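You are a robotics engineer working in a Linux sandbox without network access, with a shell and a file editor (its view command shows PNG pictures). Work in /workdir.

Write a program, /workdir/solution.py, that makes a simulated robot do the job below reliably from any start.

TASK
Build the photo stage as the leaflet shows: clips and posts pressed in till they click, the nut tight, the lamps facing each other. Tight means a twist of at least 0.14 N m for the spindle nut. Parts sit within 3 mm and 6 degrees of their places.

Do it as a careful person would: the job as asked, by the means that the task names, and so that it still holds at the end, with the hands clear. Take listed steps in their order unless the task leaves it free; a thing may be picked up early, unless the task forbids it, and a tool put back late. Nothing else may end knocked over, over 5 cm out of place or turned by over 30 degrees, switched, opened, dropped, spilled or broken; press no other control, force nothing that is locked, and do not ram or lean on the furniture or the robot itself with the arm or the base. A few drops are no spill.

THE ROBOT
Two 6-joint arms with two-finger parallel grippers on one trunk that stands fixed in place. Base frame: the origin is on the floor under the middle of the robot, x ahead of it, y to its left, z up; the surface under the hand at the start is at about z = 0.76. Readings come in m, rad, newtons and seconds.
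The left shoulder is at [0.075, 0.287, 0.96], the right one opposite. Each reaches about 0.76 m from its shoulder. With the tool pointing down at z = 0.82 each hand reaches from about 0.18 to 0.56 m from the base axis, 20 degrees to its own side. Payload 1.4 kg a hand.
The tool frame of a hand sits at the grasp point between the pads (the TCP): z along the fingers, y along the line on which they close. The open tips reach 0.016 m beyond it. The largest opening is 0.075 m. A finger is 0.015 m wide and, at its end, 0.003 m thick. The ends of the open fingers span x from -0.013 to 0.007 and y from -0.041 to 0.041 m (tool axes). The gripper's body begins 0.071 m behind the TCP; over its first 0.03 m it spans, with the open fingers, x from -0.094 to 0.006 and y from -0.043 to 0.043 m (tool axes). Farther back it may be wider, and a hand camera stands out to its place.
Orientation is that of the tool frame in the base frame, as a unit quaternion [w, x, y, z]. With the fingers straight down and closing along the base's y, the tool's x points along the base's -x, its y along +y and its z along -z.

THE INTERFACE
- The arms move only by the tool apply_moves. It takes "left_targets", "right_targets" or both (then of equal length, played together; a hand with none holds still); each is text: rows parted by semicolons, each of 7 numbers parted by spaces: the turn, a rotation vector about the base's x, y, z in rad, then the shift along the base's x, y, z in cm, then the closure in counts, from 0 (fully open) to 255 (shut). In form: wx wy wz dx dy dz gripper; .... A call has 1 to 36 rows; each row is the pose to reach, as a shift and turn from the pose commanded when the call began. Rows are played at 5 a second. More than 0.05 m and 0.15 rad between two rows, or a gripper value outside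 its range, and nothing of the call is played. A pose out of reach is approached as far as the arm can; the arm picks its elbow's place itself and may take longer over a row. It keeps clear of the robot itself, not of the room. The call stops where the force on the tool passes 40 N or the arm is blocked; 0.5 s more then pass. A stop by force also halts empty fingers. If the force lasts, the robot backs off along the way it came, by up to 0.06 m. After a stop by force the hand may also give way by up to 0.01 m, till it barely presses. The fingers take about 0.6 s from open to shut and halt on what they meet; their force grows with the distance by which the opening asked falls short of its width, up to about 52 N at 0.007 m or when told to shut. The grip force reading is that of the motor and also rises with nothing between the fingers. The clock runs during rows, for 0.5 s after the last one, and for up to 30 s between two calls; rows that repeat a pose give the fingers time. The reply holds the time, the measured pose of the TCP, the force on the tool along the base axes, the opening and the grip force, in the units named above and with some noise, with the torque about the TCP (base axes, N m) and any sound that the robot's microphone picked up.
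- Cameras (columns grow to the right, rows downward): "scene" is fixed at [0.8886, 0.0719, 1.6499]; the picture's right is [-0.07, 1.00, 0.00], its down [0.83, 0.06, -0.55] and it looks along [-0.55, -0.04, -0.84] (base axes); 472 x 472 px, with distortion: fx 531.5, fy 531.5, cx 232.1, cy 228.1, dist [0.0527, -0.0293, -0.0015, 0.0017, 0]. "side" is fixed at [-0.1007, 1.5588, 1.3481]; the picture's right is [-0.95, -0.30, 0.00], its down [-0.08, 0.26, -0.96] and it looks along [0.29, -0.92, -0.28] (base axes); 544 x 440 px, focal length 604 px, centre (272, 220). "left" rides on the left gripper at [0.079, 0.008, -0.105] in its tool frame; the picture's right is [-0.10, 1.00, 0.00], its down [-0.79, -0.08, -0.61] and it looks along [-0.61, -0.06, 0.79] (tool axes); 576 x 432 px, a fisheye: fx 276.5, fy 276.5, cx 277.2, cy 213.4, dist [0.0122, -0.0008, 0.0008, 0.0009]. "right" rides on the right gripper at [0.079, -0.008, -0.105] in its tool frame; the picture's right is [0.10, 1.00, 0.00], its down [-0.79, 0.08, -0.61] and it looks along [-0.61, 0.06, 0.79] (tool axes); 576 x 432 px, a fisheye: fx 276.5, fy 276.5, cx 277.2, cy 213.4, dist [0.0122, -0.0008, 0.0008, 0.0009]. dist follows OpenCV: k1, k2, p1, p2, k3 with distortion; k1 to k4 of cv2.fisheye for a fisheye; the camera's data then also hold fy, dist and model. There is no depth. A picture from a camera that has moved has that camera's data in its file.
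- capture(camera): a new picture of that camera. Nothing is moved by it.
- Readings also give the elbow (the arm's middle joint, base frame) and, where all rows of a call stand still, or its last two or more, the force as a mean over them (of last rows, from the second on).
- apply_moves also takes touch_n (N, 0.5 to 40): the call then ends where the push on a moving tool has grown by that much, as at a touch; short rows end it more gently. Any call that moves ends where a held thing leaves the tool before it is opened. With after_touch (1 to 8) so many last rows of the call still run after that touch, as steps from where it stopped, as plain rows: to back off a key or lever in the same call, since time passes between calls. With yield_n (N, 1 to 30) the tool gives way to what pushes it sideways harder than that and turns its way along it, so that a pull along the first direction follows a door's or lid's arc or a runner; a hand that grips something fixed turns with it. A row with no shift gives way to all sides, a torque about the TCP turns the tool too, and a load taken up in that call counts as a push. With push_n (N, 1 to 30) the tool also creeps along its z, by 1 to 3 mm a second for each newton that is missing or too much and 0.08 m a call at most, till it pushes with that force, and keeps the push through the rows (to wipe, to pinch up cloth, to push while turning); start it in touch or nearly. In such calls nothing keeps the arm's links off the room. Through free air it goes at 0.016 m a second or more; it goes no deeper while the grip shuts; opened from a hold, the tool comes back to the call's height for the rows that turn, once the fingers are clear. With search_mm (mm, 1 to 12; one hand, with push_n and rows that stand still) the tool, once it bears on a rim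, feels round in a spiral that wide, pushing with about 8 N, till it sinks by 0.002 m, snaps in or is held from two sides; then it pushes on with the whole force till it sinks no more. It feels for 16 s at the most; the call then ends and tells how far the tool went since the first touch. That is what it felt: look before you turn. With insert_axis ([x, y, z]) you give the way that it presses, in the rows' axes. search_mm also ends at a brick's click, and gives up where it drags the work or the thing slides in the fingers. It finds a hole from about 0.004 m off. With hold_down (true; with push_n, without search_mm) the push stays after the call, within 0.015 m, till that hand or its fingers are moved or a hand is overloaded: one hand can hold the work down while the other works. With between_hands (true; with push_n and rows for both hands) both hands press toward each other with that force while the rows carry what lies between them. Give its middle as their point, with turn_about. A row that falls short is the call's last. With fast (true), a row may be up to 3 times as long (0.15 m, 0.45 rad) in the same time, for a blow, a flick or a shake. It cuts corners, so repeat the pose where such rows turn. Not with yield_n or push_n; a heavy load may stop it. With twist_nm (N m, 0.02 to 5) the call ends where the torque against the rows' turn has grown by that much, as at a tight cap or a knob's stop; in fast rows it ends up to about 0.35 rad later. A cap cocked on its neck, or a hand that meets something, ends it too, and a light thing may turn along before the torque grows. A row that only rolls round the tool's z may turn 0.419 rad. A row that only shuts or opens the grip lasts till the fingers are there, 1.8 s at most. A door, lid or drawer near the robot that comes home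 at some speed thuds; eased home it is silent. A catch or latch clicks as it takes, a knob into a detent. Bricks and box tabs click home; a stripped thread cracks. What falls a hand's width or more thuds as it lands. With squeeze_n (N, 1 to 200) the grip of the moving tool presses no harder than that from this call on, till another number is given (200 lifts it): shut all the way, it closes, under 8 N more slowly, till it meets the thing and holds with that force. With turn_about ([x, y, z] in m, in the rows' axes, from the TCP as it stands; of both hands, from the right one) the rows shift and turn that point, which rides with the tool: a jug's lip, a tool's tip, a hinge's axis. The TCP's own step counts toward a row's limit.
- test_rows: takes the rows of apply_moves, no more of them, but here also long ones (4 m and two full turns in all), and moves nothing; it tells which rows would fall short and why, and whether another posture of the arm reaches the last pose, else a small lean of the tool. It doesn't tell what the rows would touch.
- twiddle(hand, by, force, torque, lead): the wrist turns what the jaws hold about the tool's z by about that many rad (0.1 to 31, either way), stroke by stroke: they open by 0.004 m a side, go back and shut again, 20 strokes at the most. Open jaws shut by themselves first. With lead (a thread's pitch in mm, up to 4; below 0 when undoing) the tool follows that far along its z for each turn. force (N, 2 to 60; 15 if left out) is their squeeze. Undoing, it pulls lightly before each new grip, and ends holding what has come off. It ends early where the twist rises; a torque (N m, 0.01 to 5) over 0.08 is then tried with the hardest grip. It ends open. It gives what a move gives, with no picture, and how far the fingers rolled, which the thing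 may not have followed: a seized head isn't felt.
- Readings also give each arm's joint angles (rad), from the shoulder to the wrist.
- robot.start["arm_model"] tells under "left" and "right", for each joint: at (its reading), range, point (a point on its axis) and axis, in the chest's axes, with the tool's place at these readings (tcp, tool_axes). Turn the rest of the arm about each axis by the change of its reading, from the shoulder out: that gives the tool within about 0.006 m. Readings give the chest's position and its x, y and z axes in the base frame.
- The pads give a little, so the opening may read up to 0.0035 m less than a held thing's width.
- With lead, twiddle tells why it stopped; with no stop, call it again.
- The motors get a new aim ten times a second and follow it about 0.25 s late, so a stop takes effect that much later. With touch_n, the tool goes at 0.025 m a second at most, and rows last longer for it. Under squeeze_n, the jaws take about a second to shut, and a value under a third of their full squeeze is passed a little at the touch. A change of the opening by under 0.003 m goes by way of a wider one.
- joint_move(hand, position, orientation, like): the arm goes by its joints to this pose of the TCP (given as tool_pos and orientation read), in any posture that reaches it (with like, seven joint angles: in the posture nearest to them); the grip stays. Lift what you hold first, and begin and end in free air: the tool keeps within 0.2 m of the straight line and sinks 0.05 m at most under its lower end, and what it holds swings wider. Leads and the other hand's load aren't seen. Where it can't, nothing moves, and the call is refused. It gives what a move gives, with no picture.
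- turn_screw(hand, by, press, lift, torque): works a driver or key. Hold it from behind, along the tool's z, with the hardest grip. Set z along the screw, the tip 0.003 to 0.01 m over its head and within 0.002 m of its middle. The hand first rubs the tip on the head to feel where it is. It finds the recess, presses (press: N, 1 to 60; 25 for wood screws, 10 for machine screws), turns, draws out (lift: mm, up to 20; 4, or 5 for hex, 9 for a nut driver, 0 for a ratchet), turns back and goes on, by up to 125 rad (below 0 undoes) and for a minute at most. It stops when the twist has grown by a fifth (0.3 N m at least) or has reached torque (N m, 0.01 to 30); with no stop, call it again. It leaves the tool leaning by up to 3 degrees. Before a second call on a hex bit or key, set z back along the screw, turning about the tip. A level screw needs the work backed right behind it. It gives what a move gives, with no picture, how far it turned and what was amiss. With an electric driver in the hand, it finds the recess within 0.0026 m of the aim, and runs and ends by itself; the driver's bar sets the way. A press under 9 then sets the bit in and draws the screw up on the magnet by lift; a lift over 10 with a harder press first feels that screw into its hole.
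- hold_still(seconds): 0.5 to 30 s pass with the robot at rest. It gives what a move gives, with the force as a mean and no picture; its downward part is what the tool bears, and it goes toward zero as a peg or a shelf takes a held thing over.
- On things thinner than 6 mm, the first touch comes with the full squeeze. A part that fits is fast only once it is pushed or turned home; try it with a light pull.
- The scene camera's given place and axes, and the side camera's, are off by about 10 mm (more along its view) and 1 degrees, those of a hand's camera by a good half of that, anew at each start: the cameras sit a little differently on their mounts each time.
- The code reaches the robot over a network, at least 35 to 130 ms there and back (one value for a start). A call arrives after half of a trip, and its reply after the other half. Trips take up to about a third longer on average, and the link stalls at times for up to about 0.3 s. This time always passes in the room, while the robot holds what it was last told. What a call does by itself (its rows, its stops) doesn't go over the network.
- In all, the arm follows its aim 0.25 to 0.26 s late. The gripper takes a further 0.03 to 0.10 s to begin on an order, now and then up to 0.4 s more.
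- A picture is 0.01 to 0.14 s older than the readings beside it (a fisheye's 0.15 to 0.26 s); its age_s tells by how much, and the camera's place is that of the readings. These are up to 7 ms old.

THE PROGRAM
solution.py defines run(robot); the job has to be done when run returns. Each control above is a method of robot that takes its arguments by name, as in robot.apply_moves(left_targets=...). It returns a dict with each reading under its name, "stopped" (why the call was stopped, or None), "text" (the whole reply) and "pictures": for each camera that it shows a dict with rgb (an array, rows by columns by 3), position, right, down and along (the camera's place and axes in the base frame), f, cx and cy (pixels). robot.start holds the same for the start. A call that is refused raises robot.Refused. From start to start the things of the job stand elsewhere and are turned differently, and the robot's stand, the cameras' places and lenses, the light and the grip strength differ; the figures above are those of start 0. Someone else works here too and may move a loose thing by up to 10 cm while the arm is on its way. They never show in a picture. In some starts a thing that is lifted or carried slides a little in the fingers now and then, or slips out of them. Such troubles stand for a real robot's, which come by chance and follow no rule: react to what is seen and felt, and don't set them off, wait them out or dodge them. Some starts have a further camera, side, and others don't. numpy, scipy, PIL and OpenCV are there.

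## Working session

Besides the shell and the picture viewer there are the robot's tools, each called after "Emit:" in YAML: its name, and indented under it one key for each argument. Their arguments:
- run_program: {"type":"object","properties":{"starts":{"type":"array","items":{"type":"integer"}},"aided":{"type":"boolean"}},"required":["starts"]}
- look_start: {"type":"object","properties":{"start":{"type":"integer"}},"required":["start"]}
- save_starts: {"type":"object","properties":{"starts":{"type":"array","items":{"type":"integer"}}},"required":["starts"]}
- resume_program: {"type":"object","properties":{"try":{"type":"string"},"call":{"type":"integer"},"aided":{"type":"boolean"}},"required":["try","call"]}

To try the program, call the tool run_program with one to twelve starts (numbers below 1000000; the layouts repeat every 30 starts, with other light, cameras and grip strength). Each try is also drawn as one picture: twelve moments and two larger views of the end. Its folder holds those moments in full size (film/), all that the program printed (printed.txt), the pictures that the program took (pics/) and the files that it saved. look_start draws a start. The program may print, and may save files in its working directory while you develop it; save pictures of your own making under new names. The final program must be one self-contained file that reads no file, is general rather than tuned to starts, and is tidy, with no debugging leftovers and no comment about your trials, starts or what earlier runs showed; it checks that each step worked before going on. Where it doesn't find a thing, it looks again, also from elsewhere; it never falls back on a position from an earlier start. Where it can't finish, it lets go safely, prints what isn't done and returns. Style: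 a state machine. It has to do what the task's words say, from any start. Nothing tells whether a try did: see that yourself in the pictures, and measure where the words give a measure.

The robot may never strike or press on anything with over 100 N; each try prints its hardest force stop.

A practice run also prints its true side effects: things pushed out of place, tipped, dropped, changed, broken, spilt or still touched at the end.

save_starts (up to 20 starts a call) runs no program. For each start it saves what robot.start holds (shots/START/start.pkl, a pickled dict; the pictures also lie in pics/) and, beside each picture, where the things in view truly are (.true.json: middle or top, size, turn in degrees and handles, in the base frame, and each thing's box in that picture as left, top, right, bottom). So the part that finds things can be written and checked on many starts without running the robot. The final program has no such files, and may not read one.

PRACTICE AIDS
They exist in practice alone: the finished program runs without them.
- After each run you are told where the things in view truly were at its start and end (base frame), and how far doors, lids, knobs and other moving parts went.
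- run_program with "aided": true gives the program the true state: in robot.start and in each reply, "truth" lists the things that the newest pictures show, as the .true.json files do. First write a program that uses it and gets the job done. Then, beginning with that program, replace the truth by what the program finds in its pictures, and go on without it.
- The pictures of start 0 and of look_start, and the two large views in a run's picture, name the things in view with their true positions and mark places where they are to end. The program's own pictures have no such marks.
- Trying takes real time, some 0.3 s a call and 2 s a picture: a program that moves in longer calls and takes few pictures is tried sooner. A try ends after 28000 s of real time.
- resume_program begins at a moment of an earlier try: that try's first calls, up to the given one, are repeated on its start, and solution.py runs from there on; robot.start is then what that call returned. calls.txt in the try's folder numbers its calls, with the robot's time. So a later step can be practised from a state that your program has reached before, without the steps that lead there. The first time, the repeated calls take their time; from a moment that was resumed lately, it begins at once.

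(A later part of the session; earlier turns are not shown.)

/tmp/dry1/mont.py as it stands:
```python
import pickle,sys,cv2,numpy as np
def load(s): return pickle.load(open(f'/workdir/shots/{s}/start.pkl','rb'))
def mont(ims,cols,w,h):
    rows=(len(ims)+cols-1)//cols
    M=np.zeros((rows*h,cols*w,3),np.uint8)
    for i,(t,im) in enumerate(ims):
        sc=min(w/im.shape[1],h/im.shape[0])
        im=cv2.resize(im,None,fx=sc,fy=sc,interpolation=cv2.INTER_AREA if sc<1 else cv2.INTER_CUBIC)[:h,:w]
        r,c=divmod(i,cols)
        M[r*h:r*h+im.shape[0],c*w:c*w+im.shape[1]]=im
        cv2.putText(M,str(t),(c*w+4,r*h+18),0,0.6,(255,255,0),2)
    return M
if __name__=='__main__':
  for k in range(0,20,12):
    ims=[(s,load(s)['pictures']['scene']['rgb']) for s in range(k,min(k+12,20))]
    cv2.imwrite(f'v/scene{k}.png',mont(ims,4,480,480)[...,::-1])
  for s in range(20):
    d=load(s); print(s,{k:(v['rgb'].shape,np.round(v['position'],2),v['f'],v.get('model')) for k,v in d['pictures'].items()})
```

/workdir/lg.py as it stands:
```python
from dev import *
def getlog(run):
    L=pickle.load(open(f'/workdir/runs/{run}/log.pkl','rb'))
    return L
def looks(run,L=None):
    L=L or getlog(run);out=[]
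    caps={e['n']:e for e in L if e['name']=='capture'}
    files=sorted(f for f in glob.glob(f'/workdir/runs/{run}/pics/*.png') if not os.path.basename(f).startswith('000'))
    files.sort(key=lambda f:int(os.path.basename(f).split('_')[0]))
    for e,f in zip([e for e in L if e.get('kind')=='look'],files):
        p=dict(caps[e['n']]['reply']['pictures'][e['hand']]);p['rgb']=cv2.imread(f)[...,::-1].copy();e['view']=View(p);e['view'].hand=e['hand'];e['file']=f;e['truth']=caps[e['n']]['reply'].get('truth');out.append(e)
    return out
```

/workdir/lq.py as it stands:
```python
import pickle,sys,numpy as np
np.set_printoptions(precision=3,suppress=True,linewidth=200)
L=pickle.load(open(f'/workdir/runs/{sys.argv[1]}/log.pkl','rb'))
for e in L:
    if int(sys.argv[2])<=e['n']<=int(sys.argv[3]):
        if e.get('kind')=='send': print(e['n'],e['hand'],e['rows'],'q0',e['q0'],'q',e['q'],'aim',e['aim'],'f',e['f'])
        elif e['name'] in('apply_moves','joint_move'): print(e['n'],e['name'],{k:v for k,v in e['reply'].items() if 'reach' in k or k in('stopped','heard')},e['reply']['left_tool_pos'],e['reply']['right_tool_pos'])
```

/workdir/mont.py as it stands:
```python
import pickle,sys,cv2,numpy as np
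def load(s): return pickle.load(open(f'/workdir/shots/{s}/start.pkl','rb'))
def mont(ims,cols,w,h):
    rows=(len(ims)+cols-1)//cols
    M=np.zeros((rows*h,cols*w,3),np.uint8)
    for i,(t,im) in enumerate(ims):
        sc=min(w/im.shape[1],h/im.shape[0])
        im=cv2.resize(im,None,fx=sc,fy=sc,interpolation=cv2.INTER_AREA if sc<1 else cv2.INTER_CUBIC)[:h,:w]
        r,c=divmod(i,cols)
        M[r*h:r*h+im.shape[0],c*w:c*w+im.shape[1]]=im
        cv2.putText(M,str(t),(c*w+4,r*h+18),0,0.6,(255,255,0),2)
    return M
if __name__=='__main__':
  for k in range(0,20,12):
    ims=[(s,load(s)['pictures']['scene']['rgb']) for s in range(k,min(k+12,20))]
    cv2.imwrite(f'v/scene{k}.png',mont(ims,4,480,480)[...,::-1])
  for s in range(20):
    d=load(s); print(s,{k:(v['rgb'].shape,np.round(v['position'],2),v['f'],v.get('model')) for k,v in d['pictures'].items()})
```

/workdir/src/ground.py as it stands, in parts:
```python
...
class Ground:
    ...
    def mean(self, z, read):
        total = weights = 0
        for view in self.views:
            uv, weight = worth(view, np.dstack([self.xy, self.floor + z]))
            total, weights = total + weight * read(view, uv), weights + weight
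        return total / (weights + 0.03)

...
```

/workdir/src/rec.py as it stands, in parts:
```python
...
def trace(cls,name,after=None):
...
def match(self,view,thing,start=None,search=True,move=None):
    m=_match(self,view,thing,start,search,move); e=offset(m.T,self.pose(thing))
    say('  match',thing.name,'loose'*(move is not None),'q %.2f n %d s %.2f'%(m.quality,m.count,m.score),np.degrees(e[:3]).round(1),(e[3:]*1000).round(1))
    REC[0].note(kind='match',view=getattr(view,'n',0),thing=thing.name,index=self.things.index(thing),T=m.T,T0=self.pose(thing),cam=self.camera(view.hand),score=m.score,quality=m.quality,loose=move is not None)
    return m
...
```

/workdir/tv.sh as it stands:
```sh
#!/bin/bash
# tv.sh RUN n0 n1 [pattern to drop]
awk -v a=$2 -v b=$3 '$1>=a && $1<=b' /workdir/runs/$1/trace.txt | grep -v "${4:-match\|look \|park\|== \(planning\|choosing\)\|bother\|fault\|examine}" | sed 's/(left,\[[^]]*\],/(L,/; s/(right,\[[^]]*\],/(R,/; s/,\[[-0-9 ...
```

```bash
cd /workdir; ./tv.sh 011_start17 66 84 'xxxx' | head -40; python lq.py 011_start17 70 80; echo; ./tv.sh 011_start17 495 545 'xxx' | head -70
```

```text
67 175 look left pic 19
67 175 match base q 0.85 n 337 s 0.67 [0. 0. 0.1] [-1. -0.5 0.8]
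67 175 [67] park (right) -> None 
71 180 look left pic 20
71 180 match base q 0.88 n 302 s 0.68 [ 0.2 0.1 -0.1] [-2.1 0.9 -1.3]
71 180 [71] park (right) -> None 
77 190 [57] find_all ((view#12,view#15,view#18,view#23,view#26,view#29)) RAISED Trouble('the left hand was stopped on its way')
77 190 TROUBLE the left hand was stopped on its way
77 190 == retreating None 
77 190 == surveying None 
77 190 [77] find_board ((view#12,view#15,view#18,view#23,view#26,view#29)) -> None 
78 195 [77] park (left) -> None 
81 205 look right pic 21
81 205 match base q 0.69 n 236 s 0.57 [ 0.2 -0. 0.1] [-1.7 -1.7 0.2]
81 205 [81] park (left) -> None 
84 216 look right pic 22
84 216 match base q 0.88 n 348 s 0.71 [ 0. -0.1 -0. ] [ 0.6 -0.8 0.6]
84 216 [84] park (left) -> None 
70 apply_moves {'stopped': None} [0.3648, 0.1909, 0.9817] [0.2809, -0.4777, 1.0481]
70 left 1 q0 [-0.449  0.305  1.47   1.309  0.145 -0.225] q [-0.449  0.305  1.47   1.311  0.145 -0.225] aim [-0.441  0.279  1.477  1.328  0.164 -0.235] f [2.1, -1.9, 1.1]
72 apply_moves {'stopped': None} [0.545, 0.3216, 0.9591] [0.281, -0.4779, 1.0481]
72 left 17 q0 [-0.449  0.305  1.47   1.311  0.145 -0.225] q [ 0.045  0.893  0.607  1.379 -0.012 -0.045] aim [ 0.054  0.92   0.597  1.472 -0.032 -0.03 ] f [-4.0, 0.1, -1.0]
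73 joint_move {'stopped': None} [0.5469, 0.3213, 0.9588] [0.2809, -0.4779, 1.048]
74 apply_moves {'stopped': None} [0.5367, 0.3212, 0.9559] [0.2809, -0.4779, 1.048]
74 left 3 q0 [ 0.043  0.901  0.595  1.381 -0.011 -0.045] q [ 0.045  0.883  0.637  1.393 -0.014 -0.047] aim [ 0.055  0.851  0.632  1.473 -0.032 -0.063] f [-1.5, -0.1, -2.2]
75 joint_move {'stopped': None} [0.5401, 0.321, 0.9565] [0.2808, -0.4779, 1.048]
76 apply_moves {'stopped': None} [0.545, 0.3219, 0.9582] [0.2808, -0.4779, 1.0479]
76 left 3 q0 [ 0.044  0.886  0.63   1.384 -0.012 -0.047] q [ 0.045  0.893  0.611  1.377 -0.013 -0.047] aim [ 0.055  0.919  0.598  1.474 -0.032 -0.047] f [-5.8, -0.8, -2.1]
77 joint_move {'stopped': None} [0.5478, 0.3215, 0.9596] [0.2807, -0.4779, 1.0479]
78 apply_moves {'stopped': None} [0.2938, 0.4771, 1.0568] [0.2805, -0.4779, 1.0478]
78 left 23 q0 [ 0.044  0.899  0.595  1.377 -0.011 -0.047] q [ 0.638 -0.154  1.686  1.133 -0.003 -0.079] aim [ 0.643 -0.177  1.702  1.111  0.016 -0.076] f [1.8, 0.7, 1.6]
79 apply_moves {'stopped': None} [0.2932, 0.4774, 1.0563] [0.3829, -0.1333, 0.9676]
79 right 25 q0 [-0.672 -0.137  1.691  1.178 -0.003  0.031] q [ 0.484  0.543  1.182  1.419 -0.049 -0.124] aim [ 0.493  0.565  1.165  1.433 -0.069 -0.134] f [-2.9, -1.9, -0.8]
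80 apply_moves {'stopped': None} [0.293, 0.4774, 1.0562] [0.3828, -0.1332, 0.9677]
80 right 1 q0 [ 0.484  0.543  1.182  1.419 -0.049 -0.124] q [ 0.485  0.543  1.18   1.421 -0.049 -0.124] aim [ 0.493  0.565  1.165  1.433 -0.069 -0.134] f [-2.0, -2.7, -1.2]

497 1464 look right pic 52
497 1464 match clip q 0.24 n 23 s 0.36 [ 0.7 -0.5 0.9] [ 1.7 0.4 -0.3]
497 1464 match clip loose q 0.31 n 26 s 0.52 [ 5.2 -3.8 1. ] [7.1 6. 0.2]
498 1468 [497] reach (R,0.003) -> 0.00133 | [-39.7 83. 38.1] mm [-248.5 -302.9 5. ] strain [0. 0. 0. 0. 0.01 0. ]
499 1471 [498] touch_down (right) -> None | [-39.7 83. 38.2] mm [-248.5 -302.5 -4.6] 
502 1477 [494] put_down (clip) -> None 
502 1477 == planning left clip 
502 1477 [502] plan ([0.5436 0.1653 0.7772],left clip,None) -> Plan(Opt(left 0.72 w24 z[-0.3594 -0.4284 -0.829 ] at [ 0.2951 -0.1372 0.7754]), board, Opt(left 0.50 w24 z[
502 1477 == taking left clip 
503 1506 [502] park (right) -> None 
507 1519 look left pic 53
507 1519 match clip q 0.20 n 17 s 0.26 [0. 0. 0.3] [-3.2 -6.4 -0.2]
507 1519 match clip loose q 0.20 n 17 s 0.26 [0.1 0.4 0.3] [-3.2 -6.4 -0.4]
507 1519 [502] grip (clip,Opt(left 0.72 w24 z[-0.3594 -0.4284 -0.829 ] at [ 0.2951 -0.1372 0.7754])) RAISED Lost('the clip is not where it was')
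507 1519 TROUBLE the clip is not where it was
507 1519 == retreating left clip 
509 1527 == planning left clip 
509 1527 == seeking left clip 
510 1535 [509] park (left) -> None 
513 1544 look right pic 54
513 1544 match base q 0.73 n 158 s 0.62 [-0.1 -0. -0.1] [-0.6 -0.8 -0.4]
513 1544 [513] park (left) -> None 
516 1552 look right pic 55
516 1552 match base q 0.83 n 329 s 0.65 [ 0.2 -0.1 -0.1] [ 0.2 -0.8 1.2]
516 1552 [516] park (left) -> None 
519 1558 look right pic 56
519 1558 match base q 0.77 n 236 s 0.59 [ 0.2 -0.1 -0. ] [-0.1 -0.1 1. ]
519 1558 found clip 1.12 [ 0.2949 -0.1418 0.7774] z [-0.6563 -0.7545 -0. ] x [-0. 0. -1.]
519 1558 [509] seek (clip) -> None 
519 1558 == planning left clip 
519 1558 [519] plan ([0.5435 0.1651 0.7772],left clip,None) -> Plan(Opt(right 1.10 w20 z[ 0.4041 0.4645 -0.788 ] at [ 0.306 -0.129 0.7774]), board, Opt(right 0.96 w20 z[-
519 1558 == taking left clip 
522 1585 look right pic 57
522 1585 match clip q 0.74 n 129 s 1.15 [-0.4 0.3 1. ] [1.4 0.4 0.4]
522 1585 match clip loose q 0.72 n 125 s 1.15 [-0.8 0.5 1.1] [1.2 0.2 0.4]
524 1592 [523] reach (right) -> 0.001477 | [ 86. -30.6 -32. ] mm [-236.3 -293.6 0.4] 
526 1597 [524] close_on (clip,right,Grasp) -> True width 19.3 of 20.0
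526 1597 [519] grip (clip,Opt(right 1.10 w20 z[ 0.4041 0.4645 -0.788 ] at [ 0.306 -0.129 0.7774])) -> True 
527 1600 == planning left clip 
527 1600 [527] plan ([0.5434 0.165 0.7771],left clip,Grasp) -> Plan(Opt(right 0.00 w20 z[ 0.3939 0.4682 -0.791 ] at [ 0.3061 -0.1293 0.8213]), board, Opt(right 0.81 w20 z
527 1600 == setting_down left clip 
531 1618 look right pic 58
531 1618 match clip q 0.81 n 120 s 1.24 [ 1.6 -0.2 -0. ] [0.3 0.9 0.1]
531 1618 match clip loose q 0.83 n 122 s 1.24 [ 1.9 -0.3 0. ] [0.3 1.1 0.1]
532 1622 [531] reach (R,0.003) -> 0.001852 | [ 0.4 -0.5 28.9] mm [-238.8 -289.4 -2.9] strain [0. 0.24 0. 0. 0. 0. ]
534 1626 [532] touch_down (right) -> None | [ 0.5 0.5 28.9] mm [-238.3 -289.2 -1.9] strain [ 0. 2.27 0. -0.41 -0.04 0. ]
537 1634 [527] put_down (clip) -> None 
537 1634 == planning left clip 
537 1634 [537] plan ([0.5434 0.165 0.7771],left clip,None) -> Plan(Opt(left 0.08 w24 z[-0.2962 -0.171 -0.9397] at [ 0.3051 -0.1243 0.7654]), seat, Opt(left 0.08 w24 z[ 0.
537 1634 == taking left clip 
538 1642 [537] park (right) -> None 
542 1656 look left pic 59
542 1656 match clip q 0.96 n 139 s 1.36 [-0.3 0.8 -1.8] [-1.5 -1.2 1. ]
542 1656 match clip loose q 1.00 n 143 s 1.35 [-0.7 1.7 -1.8] [-2.2 -1.5 0.9]
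545 1666 [543] reach (left) -> 0.001397 | [-0.1 0.6 27.4] mm [-239.7 -290.4 -11.5] strain [-0.02 0. 0. 0. 0. 0. ]
```

```bash
cd /workdir; ls runs/011_start17; sed -n '70,77p' runs/011_start17/calls.txt | cut -c1-400; python - <<'E'
import pickle
L=pickle.load(open('runs/011_start17/log.pkl','rb'))
for e in L:
    if e['name']!='note' and 72<=e['n']<=76:
        r=e['reply']; print(e['n'],{k:v for k,v in r.items() if 'right' not in k and k not in('pictures','chest position','chest axes')}); print(str(e['kw'])[-260:])
E
```

```text
calls.txt
film
film.png
log.pkl
pics
printed.txt
solution.py
trace.txt
70 180.1 s apply_moves
71 180.2 s capture
72 184.7 s apply_moves
73 185.5 s joint_move
74 186.8 s apply_moves
75 187.6 s joint_move
76 188.8 s apply_moves
77 189.7 s joint_move
72 {'stopped': None, 'time': 184.7, 'left_tool_pos': [0.545, 0.3216, 0.9591], 'left_orientation': [0.131, 0.001, 0.991, 0.0], 'left_wrist_force': [-4.0, 0.1, -1.0], 'left_ft_torque': [0.02, -0.16, 0.0], 'left_width': 0.0752, 'left_finger_force': 0.0, 'left_joint angles': [-0.045, 0.894, 0.0, 0.607, 1.379, 1.559, -0.045], 'left_elbow': [0.286, 0.311, 1.1248], "left joints allow a turn about the tool's z of": [2.094, -2.094]}
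92 -3.509357 0;-0.229968 -0.061820 0.651151 15.931497 11.430463 -3.777451 0;-0.235676 -0.065658 0.669302 16.214224 11.995988 -3.947907 0;-0.237600 -0.066968 0.675425 16.306527 12.188723 -4.006365 0;-0.237600 -0.066968 0.675425 16.306527 12.188723 -4.006365 0'}
73 {'stopped': None, 'time': 185.5, 'left_tool_pos': [0.5469, 0.3213, 0.9588], 'left_orientation': [0.132, 0.003, 0.991, 0.001], 'left_wrist_force': [3.2, 0.2, 1.6], 'left_ft_torque': [-0.04, -0.01, 0.02], 'left_width': 0.0752, 'left_finger_force': 0.1, 'left_joint angles': [-0.044, 0.901, 0.0, 0.595, 1.381, 1.56, -0.045], 'left_elbow': [0.2871, 0.3112, 1.1239]}
{'hand': 'left', 'position': [0.5451389791748639, 0.32165471003114426, 0.9590400779459859], 'orientation': [np.float64(0.13064364886556826), np.float64(0.0009580046663919625), np.float64(0.9914289263882216), np.float64(-5.62036272993523e-05)]}
74 {'stopped': None, 'time': 186.8, 'left_tool_pos': [0.5367, 0.3212, 0.9559], 'left_orientation': [0.114, 0.002, 0.993, -0.001], 'left_wrist_force': [-1.5, -0.1, -2.2], 'left_ft_torque': [0.04, -0.17, 0.04], 'left_width': 0.0752, 'left_finger_force': 0.0, 'left_joint angles': [-0.045, 0.883, 0.0, 0.637, 1.393, 1.557, -0.047], 'left_elbow': [0.2811, 0.3101, 1.1294], "left joints allow a turn about the tool's z of": [1.92, -2.094]}
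{'left_targets': '-0.015889 0.033605 -0.012672 -1.665094 0.082090 1.264423 0;-0.019839 0.075434 -0.011991 -2.721964 0.069481 1.175220 0;-0.019839 0.075434 -0.011991 -2.721964 0.069481 1.175220 0'}
75 {'stopped': None, 'time': 187.6, 'left_tool_pos': [0.5401, 0.321, 0.9565], 'left_orientation': [0.12, 0.003, 0.993, 0.0], 'left_wrist_force': [0.9, 0.0, 1.3], 'left_ft_torque': [0.02, 0.0, 0.04], 'left_width': 0.0752, 'left_finger_force': 0.1, 'left_joint angles': [-0.044, 0.885, 0.0, 0.63, 1.384, 1.559, -0.047], 'left_elbow': [0.2843, 0.3093, 1.1291]}
{'hand': 'left', 'position': [0.5367368514076759, 0.3212127040665256, 0.9559009737858283], 'orientation': [np.float64(0.1140977468056133), np.float64(0.001854892655024517), np.float64(0.993466599226402), np.float64(-0.0015426498786940404)]}
76 {'stopped': None, 'time': 188.8, 'left_tool_pos': [0.545, 0.3219, 0.9582], 'left_orientation': [0.131, 0.001, 0.991, 0.0], 'left_wrist_force': [-5.8, -0.8, -2.1], 'left_ft_torque': [0.02, -0.19, 0.04], 'left_width': 0.0752, 'left_finger_force': 0.0, 'left_joint angles': [-0.045, 0.894, 0.0, 0.611, 1.377, 1.557, -0.047], 'left_elbow': [0.285, 0.3082, 1.1265], "left joints allow a turn about the tool's z of": [2.094, -2.094]}
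{'left_targets': '-0.019611 0.046515 0.004670 -0.607808 0.068167 -0.723723 0;-0.022278 0.076550 0.006083 -1.332612 0.074597 -0.677991 0;-0.022278 0.076550 0.006083 -1.332612 0.074597 -0.677991 0'}
```

```bash
cd /workdir; ls runs/011_start17/film | head -30; python - <<'E'
import pickle,glob,numpy as np
rows=[]
for f in glob.glob('runs/011_start*/log.pkl'):
    L=pickle.load(open(f,'rb'))
    for e in L:
        if e['name']=='note' and e.get('kind')=='send' and e['q'][3]>1.36:
            rows.append((f.split('/')[1],e['n'],e['hand'],e['q'].round(3),round(e['aim'][3]-e['q'][3],3)))
rows.sort(key=lambda r:-r[3][3])
print(len(rows))
for r in rows[:14]: print(*r)
print()
for r in sorted(rows,key=lambda r:-r[4])[:14]: print(*r)
E
python - <<'E'
from mont import load
for n in (17,1):
    s=load(n); print([j['range'] for j in s['arm_model']['left']['joints']] if 'joints' in s['arm_model']['left'] else s['arm_model']['left'])
E
```

```text
00_0s.png
01_63s.png
02_109s.png
03_202s.png
04_395s.png
05_614s.png
06_847s.png
07_1173s.png
08_1446s.png
09_1789s.png
10_2088s.png
11_2532s.png
238
011_start24 242 right [ 0.692  0.927  0.707  1.52  -0.066  1.733] 0.013
011_start24 232 right [ 0.695  0.921  0.715  1.518 -0.068  1.731] 0.016
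011_start22 715 right [ 0.134  1.098  0.862  1.504 -0.115  0.609] 0.031
011_start22 719 right [ 0.136  1.084  0.885  1.504 -0.111  0.592] 0.031
011_start1 206 left [-0.384  0.856  0.974  1.498 -0.107 -1.922] 0.019
011_start22 712 right [ 0.136  1.087  0.878  1.496 -0.117  0.609] 0.039
011_start22 713 right [ 0.135  1.087  0.878  1.496 -0.115  0.609] 0.039
011_start18 62 right [0.057 0.899 0.568 1.471 0.271 0.019] -0.001
011_start18 63 right [0.056 0.9   0.567 1.471 0.272 0.019] -0.002
011_start22 213 left [-0.452  1.173  0.489  1.463  0.211  1.752] 0.07
011_start22 217 left [-0.452  1.14   0.52   1.463  0.206  1.752] 0.072
011_start1 57 right [ 0.349  0.513  1.223  1.456  0.229 -0.017] 0.017
011_start24 66 right [ 1.045  0.377  1.367  1.456 -0.204  0.258] 0.019
011_start24 67 right [ 1.045  0.377  1.368  1.456 -0.204  0.258] 0.019

011_start22 211 left [-0.414  1.125  0.473  1.436 -0.389 -1.609] 0.099
011_start17 76 left [ 0.045  0.893  0.611  1.377 -0.013 -0.047] 0.097
011_start22 215 left [-0.452  1.116  0.45   1.438  0.206  1.745] 0.095
011_start17 72 left [ 0.045  0.893  0.607  1.379 -0.012 -0.045] 0.092
011_start17 845 left [-0.701  1.007  0.531  1.363 -0.141 -0.876] 0.091
011_start17 846 left [-0.701  1.017  0.518  1.363 -0.14  -0.876] 0.091
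011_start22 430 left [-0.452  1.163  0.444  1.45   0.211  1.637] 0.085
011_start22 431 left [-0.451  1.162  0.459  1.45   0.211  1.637] 0.085
011_start22 432 left [-0.451  1.162  0.461  1.45   0.212  1.637] 0.085
011_start17 74 left [ 0.045  0.883  0.637  1.393 -0.014 -0.047] 0.08
011_start22 217 left [-0.452  1.14   0.52   1.463  0.206  1.752] 0.072
011_start22 213 left [-0.452  1.173  0.489  1.463  0.211  1.752] 0.07
011_start17 93 left [ 0.017  0.695  0.747  1.421 -0.03   0.099] 0.04
011_start22 712 right [ 0.136  1.087  0.878  1.496 -0.117  0.609] 0.039
{'at': [0.7093, 0.17942, 0.0, 1.51774, 1.43292, 1.57272, 0.69918], 'range': [[-2.58309, 3.01942], [-1.53589, 2.05949], [0.0, 0.0], [0.03491, 3.05433], [-1.53589, 1.53589], [0.03491, 3.10669], [-2.05949, 2.05949]], 'point': [[0.06, 0.3, -0.0409], [0.0752, 0.287, 0.0], [0.0752, 0.287, 0.0], [0.1109, 0.2563, 0.2598], [0.3011, 0.093, 0.2884], [0.3317, 0.0668, 0.2149], [0.3021, 0.0923, 0.1791]], 'axis': [[0.0, 0.0, -1.0], [0.6514, 0.7588, 0.0], [0.0, 0.0, 0.0], [0.6514, 0.7588, 0.0], [0.6514, 0.7588, 0.0], [0.7587, -0.6513, 0.0115], [-0.01, 0.006, 0.9999]], 'slides': [False, False, False, False, False, False, False], 'tcp': [0.2594, 0.0919, 0.0477], 'tool_axes': [[-0.9999, 0.0102, -0.0101], [0.0103, 0.9999, -0.0059], [0.01, -0.006, -0.9999]]}
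{'at': [0.45518, 0.11327, 0.0, 1.67604, 1.34181, 1.58965, 0.44087], 'range': [[-2.58309, 3.01942], [-1.53589, 2.05949], [0.0, 0.0], [0.03491, 3.05433], [-1.53589, 1.53589], [0.03491, 3.10669], [-2.05949, 2.05949]], 'point': [[0.06, 0.3, -0.0409], [0.078, 0.2912, 0.0], [0.078, 0.2912, 0.0], [0.1047, 0.2781, 0.2623], [0.3313, 0.1672, 0.2678], [0.3675, 0.1495, 0.1942], [0.3326, 0.1673, 0.1585]], 'axis': [[0.0, 0.0, -1.0], [0.4396, 0.8982, 0.0], [0.0, 0.0, 0.0], [0.4396, 0.8982, 0.0], [0.4396, 0.8982, 0.0], [0.8982, -0.4395, 0.0106], [-0.0178, -0.0124, 0.9998]], 'slides': [False, False, False, False, False, False, False], 'tcp': [0.2909, 0.1696, 0.0268], 'tool_axes': [[-0.9997, 0.0142, -0.0176], [0.014, 0.9998, 0.0126], [0.0178, 0.0124, -0.9998]]}
```

```bash
cd /workdir; python - <<'E'
import pickle,glob,numpy as np
np.set_printoptions(precision=3,suppress=True,linewidth=200)
for s in (1,17,18,22,24,25):
    L=pickle.load(open(f'runs/011_start{s}/log.pkl','rb'))
    e=[e for e in L if e['name']=='note' and e.get('kind')=='look'][-1]
    for h in ('left','right'):
        q=np.array([x['q'] for x in L if x['name']=='note' and x.get('kind')=='send' and x['hand']==h]); a=np.array([x['aim'] for x in L if x['name']=='note' and x.get('kind')=='send' and x['hand']==h])
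        k=q[:,3].argmax()
        print(s,h,e['errors'][h][:6],'max q3',q[k,3].round(3),'lag',(a[k,3]-q[k,3]).round(3),'max aim',a[:,3].max().round(3))
E
python lq.py 011_start22 209 217 | grep q0;  python lq.py 011_start17 843 846 | grep q0; python lq.py 011_start17 92 94 | grep q0
```

```text
1 left [-0.005  0.02  -0.013 -0.011 -0.019 -0.06 ] max q3 1.498 lag 0.019 max aim 1.516
1 right [ 0.003  0.005 -0.012  0.035 -0.038  0.015] max q3 1.456 lag 0.017 max aim 1.473
17 left [ 0.02   0.018 -0.011  0.076 -0.007  0.009] max q3 1.447 lag 0.023 max aim 1.474
17 right [ 0.016 -0.002 -0.011  0.019  0.023  0.025] max q3 1.438 lag 0.017 max aim 1.455
18 left [ 0.015  0.003  0.002  0.017  0.01  -0.039] max q3 1.419 lag 0.025 max aim 1.444
18 right [ 0.022 -0.002 -0.004 -0.048 -0.013  0.023] max q3 1.471 lag -0.002 max aim 1.469
22 left [ 0.037  0.017 -0.006  0.035  0.028  0.001] max q3 1.463 lag 0.07 max aim 1.535
22 right [ 0.049  0.007 -0.011 -0.021 -0.006  0.019] max q3 1.504 lag 0.031 max aim 1.535
24 left [ 0.024  0.019 -0.004  0.045 -0.016 -0.005] max q3 1.452 lag 0.012 max aim 1.463
24 right [ 0.017  0.006 -0.01  -0.044 -0.01  -0.062] max q3 1.52 lag 0.013 max aim 1.533
25 left [-0.011  0.006 -0.002  0.002  0.027 -0.023] max q3 1.419 lag 0.02 max aim 1.438
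25 right [-0.003  0.007 -0.01   0.021  0.009  0.06 ] max q3 1.447 lag 0.019 max aim 1.467
209 left 2 q0 [-0.415  1.063  0.741  1.294 -0.389 -1.604] q [-0.415  1.065  0.744  1.29  -0.389 -1.604] aim [-0.411  1.058  0.737  1.303 -0.373 -1.594] f [1.5, -1.0, -1.5]
210 left 2 q0 [-0.415  1.065  0.744  1.29  -0.389 -1.604] q [-0.415  1.065  0.745  1.292 -0.389 -1.604] aim [-0.411  1.058  0.737  1.303 -0.373 -1.594] f [0.4, -0.8, -0.5]
211 left 8 q0 [-0.415  1.065  0.745  1.292 -0.389 -1.604] q [-0.414  1.125  0.473  1.436 -0.389 -1.609] aim [-0.408  1.15   0.439  1.535 -0.373 -1.619] f [-3.9, 1.1, -1.4]
213 left 28 q0 [-0.414  1.125  0.473  1.436 -0.389 -1.609] q [-0.452  1.173  0.489  1.463  0.211  1.752] aim [-0.46   1.181  0.496  1.533  0.23   1.762] f [5.7, -2.3, 5.6]
215 left 3 q0 [-0.451  1.169  0.485  1.452  0.211  1.756] q [-0.452  1.116  0.45   1.438  0.206  1.745] aim [-0.461  1.107  0.461  1.533  0.189  1.734] f [-2.4, 0.8, -0.2]
217 left 3 q0 [-0.45   1.115  0.459  1.429  0.209  1.747] q [-0.452  1.14   0.52   1.463  0.206  1.752] aim [-0.461  1.181  0.496  1.534  0.189  1.761] f [-1.2, 0.9, 0.8]
843 left 2 q0 [-0.704  0.946  0.826  1.201 -0.143 -0.874] q [-0.703  0.943  0.832  1.201 -0.14  -0.874] aim [-0.7    0.938  0.824  1.209 -0.13  -0.86 ] f [-1.1, 0.2, -1.0]
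844 left 2 q0 [-0.703  0.943  0.832  1.201 -0.14  -0.874] q [-0.703  0.944  0.829  1.203 -0.142 -0.874] aim [-0.7    0.938  0.824  1.209 -0.13  -0.86 ] f [-0.1, -1.6, -0.2]
845 left 8 q0 [-0.703  0.944  0.829  1.203 -0.142 -0.874] q [-0.701  1.007  0.531  1.363 -0.141 -0.876] aim [-0.695  1.036  0.511  1.453 -0.13  -0.888] f [-4.8, 3.9, -2.3]
846 left 2 q0 [-0.701  1.007  0.531  1.363 -0.141 -0.876] q [-0.701  1.017  0.518  1.363 -0.14  -0.876] aim [-0.695  1.036  0.511  1.453 -0.13  -0.888] f [-3.1, 2.6, -2.0]
93 left 21 q0 [-0.328  0.146  1.795  1.161 -0.018  0.024] q [ 0.017  0.695  0.747  1.421 -0.03   0.099] aim [ 0.027  0.729  0.717  1.461 -0.05   0.113] f [-4.0, -0.4, -2.4]
94 left 1 q0 [ 0.017  0.695  0.747  1.421 -0.03   0.099] q [ 0.018  0.696  0.745  1.421 -0.032  0.099] aim [ 0.027  0.729  0.717  1.461 -0.05   0.113] f [-4.0, 0.3, -2.6]
```

```bash
cd /workdir; grep -n "TROUBLE" runs/011_start18/trace.txt | head -20 | cut -c1-100; ./tv.sh 011_start17 478 498 'park' | head -30; echo;  awk '/TROUBLE the platter/{f=1} f&&/found/{print; exit}' runs/011_start18/trace.txt; grep "found platter" runs/011_start18/trace.txt
```

```text
191:161 486 TROUBLE the platter is not where it was
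305:268 780 TROUBLE the right hand was stopped on its way
318:287 814 TROUBLE the right hand was stopped on its way
331:305 844 TROUBLE the right hand was stopped on its way
344:323 873 TROUBLE the right hand was stopped on its way
357:341 904 TROUBLE the right hand was stopped on its way
370:359 934 TROUBLE the right hand was stopped on its way
383:377 964 TROUBLE the right hand was stopped on its way
396:395 993 TROUBLE the right hand was stopped on its way
409:413 1025 TROUBLE the right hand was stopped on its way
420:431 1054 TROUBLE the right hand was stopped on its way
431:449 1084 TROUBLE the right hand was stopped on its way
442:467 1115 TROUBLE the right hand was stopped on its way
457:481 1141 TROUBLE the right hand was stopped on its way
500:522 1288 TROUBLE the left hand did not get the clip
478 1398 [477] push (R,2,0.002113,0,6) -> True | [ 0.6 -0.8 -0. ] mm [-1.4 -0.2 -0.2] strain [0. 0.74 0.58 0. 0. 0. ]
478 1398 [477] slide_home (plinth) -> True | [ 0.6 -0.8 -0. ] mm [-1.4 -0.2 -0.2]
478 1398 [448] insert (plinth) -> None | [ 0.6 -0.8 -0. ] mm [-1.4 -0.2 -0.2]
481 1405 == verifying plinth 
483 1407 look right pic 50
483 1407 match base q 0.87 n 362 s 0.65 [ 0. 0. -0.1] [-0. -0.4 0.6]
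483 1407 match base loose q 0.87 n 360 s 0.65 [ 0.1 0. -0. ] [ 0. -0.5 0.6]
483 1407 match platter q 0.95 n 236 s 0.84 [ 0. 0.1 -0. ] [ 0. 0.3 -0.8]
483 1407 match plinth q 0.90 n 101 s 1.36 [ 0.3 -0.4 -0. ] [ 0.5 0.3 -1.5]
483 1407 match plinth loose q 0.90 n 106 s 1.37 [ 0.3 -0.5 -0.1] [ 0.6 0.4 -1.5]
483 1407 [481] examine (plinth,map) -> True 
483 1407 [483] fault (plinth) -> None 
483 1407 [483] fault (plinth) -> None 
483 1407 == finishing plinth 
483 1407 == choosing plinth 
483 1407 [483] bother (left clip,clip) -> 20 
483 1407 [483] bother (right clip,clip) -> 20 
483 1407 [483] bother (left clip,clip) -> 20 
483 1407 [483] bother (right clip,clip) -> 20 
483 1407 == planning left clip 
483 1407 [483] plan ([0.5438 0.1655 0.7771],left clip,None) -> Plan(Opt(right 1.20 w24 z[ 0.0258 -0.045 -0.9987] at [ 0.4808 -0.1651 0.7712]), board, Opt(right 1.22 w24 z
483 1407 == taking left clip 
486 1427 look right pic 51
486 1427 match clip q 0.72 n 31 s 0.92 [-0.5 0.3 0.1] [ 4.6 0.1 -7.8]
486 1427 match clip loose q 0.73 n 32 s 0.88 [-0.7 1. 0.3] [ 4.7 -0. -7.9]
491 1441 [487] reach (right) -> 0.004974 | [-2.1 84.6 -3.9] mm [ -60.4 -330.5 -9.4] strain [ 0. 0.12 0. -0.11 0. 0. ]
493 1446 [491] close_on (clip,right,Grasp) -> True width 19.7 of 24.0
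493 1446 [483] grip (clip,Opt(right 1.20 w24 z[ 0.0258 -0.045 -0.9987] at [ 0.4808 -0.1651 0.7712])) -> True 
494 1450 == planning left clip 
494 1450 [494] plan ([0.5436 0.1653 0.7772],left clip,Grasp) -> Plan(Opt(right 0.00 w24 z[ 0.0183 -0.0479 -0.9987] at [ 0.4849 -0.1658 0.8109]), board, Opt(right 1.23 w24

171 518   found platter 0.82 [0.3869 0.2463 0.7742] z [-0. -0.  1.] x [1.     0.0065 0.    ]
78 249   found platter 0.79 [0.316  0.1893 0.7743] z [0. 0. 1.] x [ 0.9999 -0.0161 -0.    ]
171 518   found platter 0.82 [0.3869 0.2463 0.7742] z [-0. -0.  1.] x [1.     0.0065 0.    ]
```

```bash
cd /workdir; grep "found clip" runs/011_start17/trace.txt; cat ov.py | head -40; ls runs/011_start17/pics | sed -n 48,56p; python - <<'E'
import json
for t in json.load(open('shots/17/pics/000_scene.true.json'))['things']:
    if 'clip' in t['name']: print(t)
E
```

```text
98 308   found clip 0.94 [ 0.4977 -0.1655  0.7728] z [ 0.9951 -0.02    0.0964] x [ 0.0243  0.9987 -0.0444]
98 308   found clip 0.93 [ 0.6152 -0.0591  0.777 ] z [-0.  0.  1.] x [0.9534 0.3018 0.    ]
519 1558   found clip 1.12 [ 0.2949 -0.1418  0.7774] z [-0.6563 -0.7545 -0.    ] x [-0.  0. -1.]
"""overlay: python ov.py run thing n0 n1 [scale]"""
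from lg import *
def crops(run,name,n0=0,n1=9999,size=110,both=True,L=None):
    L=L or getlog(run); V={e['n']:e for e in looks(run,L)}; ims=[]; last={}
    for e in L:
        if e.get('kind')=='match' and e['thing']==name and n0<=e['n']<=n1 and e['view'] in V: last[(e['view'],e['idx'])]=e
    for (n,idx),e in last.items():
        lk=V[n]; v=lk['view']; K=KINDS[name]
        others=[(finger_solids(round(lk['arms'][h]['width']*1000)),lk['tools'][h]) for h in HANDS]+[(KINDS[t[0]].solids,t[4]) for i,t in enumerate(lk['things']) if t[1] and i!=idx]
        c=v.project(apply(e['before'],K.middle),e['cam']); s=int(max(size*.5,2.6*K.size*v.f[0]/np.linalg.norm(e['before'][:3,3]-e['cam'][:3,3]))) if size else 0
        box=np.r_[np.clip(c-s/2,0,[v.w-s,v.h-s]).astype(int),s,s]; sc=max(2,360//s+1)
        lo=box[:2]; raw=cv2.resize((((v.rgb[lo[1]:lo[1]+s,lo[0]:lo[0]+s]/255.)**.7)*255).astype(np.uint8),None,fx=sc,fy=sc,interpolation=cv2.INTER_CUBIC)
        if both: ims.append((f"{n} {lk['hand'][0]}",raw))
        line=Outline(v,e['cam'],K.solids,e['T'],others)
        ims.append((f"{n} q{e['quality']:.2f}",draw(v,line,e['T'],sc,box) if len(line.P) else raw))
    return ims
if __name__=='__main__':
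    ims=[]
    for a in sys.argv[1:]:
        p=a.split(','); ims+=crops(p[0],p[1],*map(int,p[2:]))
    save('ov',ims[:24],6 if len(ims)>12 else 4,*((260,260) if len(ims)>12 else (340,340)))
091_left.png
103_right.json
103_right.png
107_right.json
107_right.png
113_right.json
113_right.png
118_left.json
118_left.png
{'name': 'yellow card clip', 'centre': [0.625, -0.07, 0.777], 'size': [0.024, 0.02, 0.034], 'yaw': -163.0, 'tilt': 0, 'foot_top_z': [0.76, 0.794], 'box': [103, 349, 120, 370]}
{'name': 'yellow card clip', 'centre': [0.506, -0.173, 0.784], 'size': [0.024, 0.02, 0.034], 'yaw': -180.0, 'tilt': 36, 'foot_top_z': [0.763, 0.805], 'box': [76, 275, 94, 296]}
```

```bash
cd /workdir; ./tv.sh 011_start18 505 540 'park' | head -40; grep "found clip" runs/011_start18/trace.txt
```

```text
506 1240 look right pic 45
506 1240 match clip q 0.58 n 71 s 0.99 [-1.8 1.1 -0.1] [0.8 0.9 1.6]
506 1240 match clip loose q 0.59 n 73 s 0.99 [-1.6 0.9 -0.2] [1.2 1.3 1.2]
507 1244 [506] reach (R,0.003) -> 0.001094 | [-39.7 83.6 38.1] mm [-257.7 55.7 5.8] strain [ 0. 0. 0. -0.02 0. 0. ]
509 1249 [507] touch_down (right) -> None | [-39.6 83. 38.3] mm [-256.4 57.4 -0.8] strain [ 0. 0.27 0. -0.05 0. 0. ]
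512 1255 [502] put_down (clip) -> None 
512 1255 == planning left clip 
512 1255 [512] plan ([0.5578 0.1168 0.777 ],left clip,None) -> Plan(Opt(left 0.78 w24 z[-0.4132 -0.4924 -0.766 ] at [0.3014 0.1742 0.7757]), seat, Opt(left 0.40 w24 z[ 0.
512 1255 == taking left clip 
516 1273 look left pic 46
516 1273 match clip q 0.95 n 83 s 1.38 [ 0.5 -0.8 0.1] [0.1 0.6 1.4]
516 1273 match clip loose q 0.98 n 110 s 1.36 [-0.1 -1.7 -0.1] [0.1 0.4 1.1]
521 1287 [517] reach (left) -> 0.005033 | [-39.6 82.8 38.4] mm [-256.5 57.7 -1.1] strain [ 0. 0.25 0. -0.1 0.02 0. ]
522 1288 [512] grip (clip,Opt(left 0.78 w24 z[-0.4132 -0.4924 -0.766 ] at [0.3014 0.1742 0.7757])) RAISED Trouble('the left hand did not get the clip')
522 1288 TROUBLE the left hand did not get the clip
522 1288 == retreating left clip 
525 1296 == planning left clip 
525 1296 [525] plan ([0.5578 0.1167 0.777 ],left clip,None) -> Plan(Opt(left 0.95 w24 z[-0.4065 -0.4895 -0.7714] at [0.3013 0.1745 0.7759]), seat, Opt(left 0.36 w24 z[ 0.
525 1296 == taking left clip 
528 1301 look left pic 47
528 1301 match clip q 0.99 n 105 s 1.42 [-1.9 -1.3 -0.1] [ 0.6 -0.3 0.2]
528 1301 match clip loose q 0.99 n 105 s 1.42 [-2.1 -1.5 -0.2] [ 0.6 -0.3 0.2]
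533 1314 [529] reach (left) -> 0.003159 | [-41. 82.6 37. ] mm [-256. 57.4 -1. ] strain [ 0. 0. 0.21 -0.12 -0. -0.04]
535 1318 [533] close_on (clip,left,Grasp) -> True width 23.5 of 24.0
535 1318 [525] grip (clip,Opt(left 0.95 w24 z[-0.4065 -0.4895 -0.7714] at [0.3013 0.1745 0.7759])) -> True 
536 1322 == planning left clip 
536 1322 [536] plan ([0.5578 0.1167 0.777 ],left clip,Grasp) -> Plan(Opt(left 0.00 w24 z[-0.3963 -0.514 -0.7607] at [0.3031 0.1757 0.8202]), seat, Opt(left 0.35 w24 z[ 0.
536 1322 == seating left clip 
540 1332 look left pic 48
540 1332 match clip q 0.75 n 105 s 1.25 [-0.2 0.6 -0.6] [ 0.3 -0. 0.1]
540 1332 match clip loose q 0.72 n 87 s 1.22 [-0.4 0.7 -1.4] [ 0.4 -0.2 0. ]
540 1332 match base q 0.75 n 306 s 0.59 [-0.3 0.1 -0.1] [-0.2 0.6 0.8]
540 1332 match base loose q 0.75 n 305 s 0.59 [-0.3 0.1 -0.1] [-0.2 0.6 0.7]
540 1332 [538] sight (left clip,(left)) -> None | [-0.3 -0.9 -0.4] mm [ 3. 0.7 29.7]
78 249   found clip 1.06 [ 0.6386 -0.209   0.77  ] z [0.993 0.118 0.   ] x [-0.118  0.993 -0.   ]
78 249   found clip 1.03 [ 0.6345 -0.1092  0.77  ] z [ 0.9892 -0.1468  0.    ] x [0.1468 0.9892 0.    ]
```

```bash
cd /workdir; python lq.py 011_start18 516 522 | cut -c1-230;python lq.py 011_start18 529 533 | cut -c1-230; python lq.py 011_start1 724 728 | cut -c1-230; grep -h " reach (" runs/011_start*/trace.txt | sed 's/.*\[\([0-9]*\)\] reach/\1/; ' > /dev/null; python - <<'E'
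import re,glob,numpy as np
R=[]
for f in glob.glob('runs/011_start*/trace.txt'):
    for l in open(f):
        m=re.match(r'(\d+) \d+\s+\[(\d+)\] reach .*-> ([0-9.e-]+)',l)
        if m: R.append((int(m[1])-int(m[2]),float(m[3])*1000))
R=np.array(R); print(len(R),[(k,int((R[:,0]==k).sum()),R[R[:,0]==k,1].mean().round(1)) for k in (1,2,3,4)], np.percentile(R[:,1],[50,90,97]))
E
```

```text
517 apply_moves {'stopped': None} [0.3199, 0.1897, 0.8213] [0.2721, -0.4671, 1.0445]
517 left 2 q0 [-0.002  0.733  1.812  1.084 -0.52   0.771] q [-0.003  0.74   1.812  1.084 -0.523  0.771] aim [-0.004  0.757  1.817  1.063 -0.536  0.782] f [-0.6, 0.3, 0.8]
518 apply_moves {'stopped': None} [0.321, 0.1921, 0.7835] [0.2718, -0.4671, 1.0444]
518 left 8 q0 [-0.003  0.74   1.812  1.084 -0.523  0.771] q [ 0.003  0.836  1.819  0.974 -0.517  0.773] aim [ 0.007  0.87   1.832  0.927 -0.502  0.787] f [0.8, 0.1, 8.1]
519 apply_moves {'stopped': None} [0.3204, 0.1909, 0.7837] [0.2717, -0.467, 1.0443]
519 left 3 q0 [ 0.003  0.836  1.819  0.974 -0.517  0.773] q [-0.002  0.836  1.819  0.974 -0.517  0.77 ] aim [-0.005  0.872  1.832  0.925 -0.497  0.755] f [0.7, 0.2, 9.5]
520 apply_moves {'stopped': None} [0.3204, 0.1906, 0.7836] [0.2716, -0.4669, 1.0445]
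520 left 3 q0 [-0.002  0.836  1.819  0.974 -0.517  0.77 ] q [-0.002  0.836  1.819  0.974 -0.517  0.773] aim [-0.005  0.872  1.832  0.925 -0.497  0.786] f [0.0, 0.8, 9.3]
521 apply_moves {'stopped': None} [0.3203, 0.1907, 0.7836] [0.2715, -0.4669, 1.0444]
521 left 3 q0 [-0.002  0.836  1.819  0.974 -0.517  0.773] q [-0.002  0.836  1.819  0.974 -0.517  0.77 ] aim [-0.005  0.872  1.832  0.925 -0.497  0.755] f [-0.3, 1.1, 9.4]
522 apply_moves {'stopped': None} [0.3203, 0.1907, 0.7836] [0.2713, -0.4668, 1.0443]
522 left 2 q0 [-0.002  0.836  1.819  0.974 -0.517  0.77 ] q [-0.002  0.836  1.819  0.974 -0.517  0.77 ] aim [-0.005  0.872  1.832  0.925 -0.497  0.755] f [-0.3, 2.0, 9.3]
529 apply_moves {'stopped': None} [0.3252, 0.1946, 0.8274] [0.2697, -0.466, 1.044]
529 left 2 q0 [ 0.006  0.72   1.798  1.103 -0.511  0.763] q [ 0.007  0.726  1.789  1.108 -0.506  0.761] aim [ 0.014  0.746  1.778  1.129 -0.494  0.746] f [-2.7, -0.4, -0.6]
530 apply_moves {'stopped': None} [0.3237, 0.1949, 0.7845] [0.2696, -0.466, 1.044]
530 left 8 q0 [ 0.007  0.726  1.789  1.108 -0.506  0.761] q [ 0.016  0.835  1.815  0.972 -0.524  0.749] aim [ 0.026  0.87   1.824  0.934 -0.544  0.724] f [0.3, 0.1, 7.1]
531 apply_moves {'stopped': None} [0.3243, 0.1949, 0.7852] [0.2696, -0.466, 1.044]
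531 left 3 q0 [ 0.016  0.835  1.815  0.972 -0.524  0.749] q [ 0.017  0.839  1.808  0.98  -0.527  0.749] aim [ 0.026  0.872  1.797  0.931 -0.549  0.723] f [-4.1, -0.6, 5.8]
532 apply_moves {'stopped': None} [0.3242, 0.195, 0.7851] [0.2695, -0.466, 1.044]
532 left 3 q0 [ 0.017  0.839  1.808  0.98  -0.527  0.749] q [ 0.017  0.84   1.808  0.981 -0.528  0.749] aim [ 0.026  0.872  1.824  0.931 -0.549  0.723] f [0.8, 0.6, 8.6]
533 apply_moves {'stopped': None} [0.3242, 0.195, 0.7852] [0.2695, -0.4659, 1.044]
533 left 3 q0 [ 0.017  0.84   1.808  0.981 -0.528  0.749] q [ 0.017  0.84   1.808  0.981 -0.529  0.749] aim [ 0.026  0.872  1.825  0.931 -0.549  0.723] f [0.7, -1.0, 8.1]
724 apply_moves {'stopped': None} [0.467, -0.1166, 0.8672] [0.2865, -0.4687, 1.0529]
724 left 2 q0 [-0.891  1.046  0.783  0.855  0.513  0.817] q [-0.891  1.048  0.772  0.854  0.52   0.82 ] aim [-0.897  1.068  0.777  0.829  0.537  0.834] f [-2.5, 3.0, -0.7]
725 apply_moves {'stopped': None} [0.4644, -0.1132, 0.8199] [0.2863, -0.4685, 1.0527]
725 left 9 q0 [-0.891  1.048  0.772  0.854  0.52   0.82 ] q [-0.886  1.058  0.935  0.689  0.504  0.831] aim [-0.877  1.09   0.951  0.67   0.48   0.842] f [-0.3, -0.7, 1.4]
726 apply_moves {'stopped': None} [0.4679, -0.1097, 0.8193] [0.2862, -0.4685, 1.0526]
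726 left 3 q0 [-0.886  1.058  0.935  0.689  0.504  0.831] q [-0.874  1.059  0.934  0.691  0.492  0.827] aim [-0.871  1.09   0.914  0.71   0.476  0.813] f [-2.7, 2.6, 0.1]
727 apply_moves {'stopped': None} [0.4658, -0.1114, 0.8194] [0.286, -0.4685, 1.0525]
727 left 3 q0 [-0.874  1.059  0.934  0.691  0.492  0.827] q [-0.88   1.059  0.934  0.691  0.494  0.82 ] aim [-0.884  1.09   0.913  0.714  0.517  0.809] f [-1.7, 3.3, 0.8]
728 apply_moves {'stopped': None} [0.4658, -0.1115, 0.8197] [0.2859, -0.4685, 1.0525]
728 left 3 q0 [-0.88   1.059  0.934  0.691  0.494  0.82 ] q [-0.882  1.059  0.932  0.691  0.502  0.826] aim [-0.889  1.09   0.913  0.714  0.52   0.838] f [-2.4, 3.0, 0.3]
121 [(1, 74, np.float64(1.4)), (2, 27, np.float64(1.7)), (3, 8, np.float64(1.3)), (4, 12, np.float64(2.8))] [1.209  2.033  4.9976]
```

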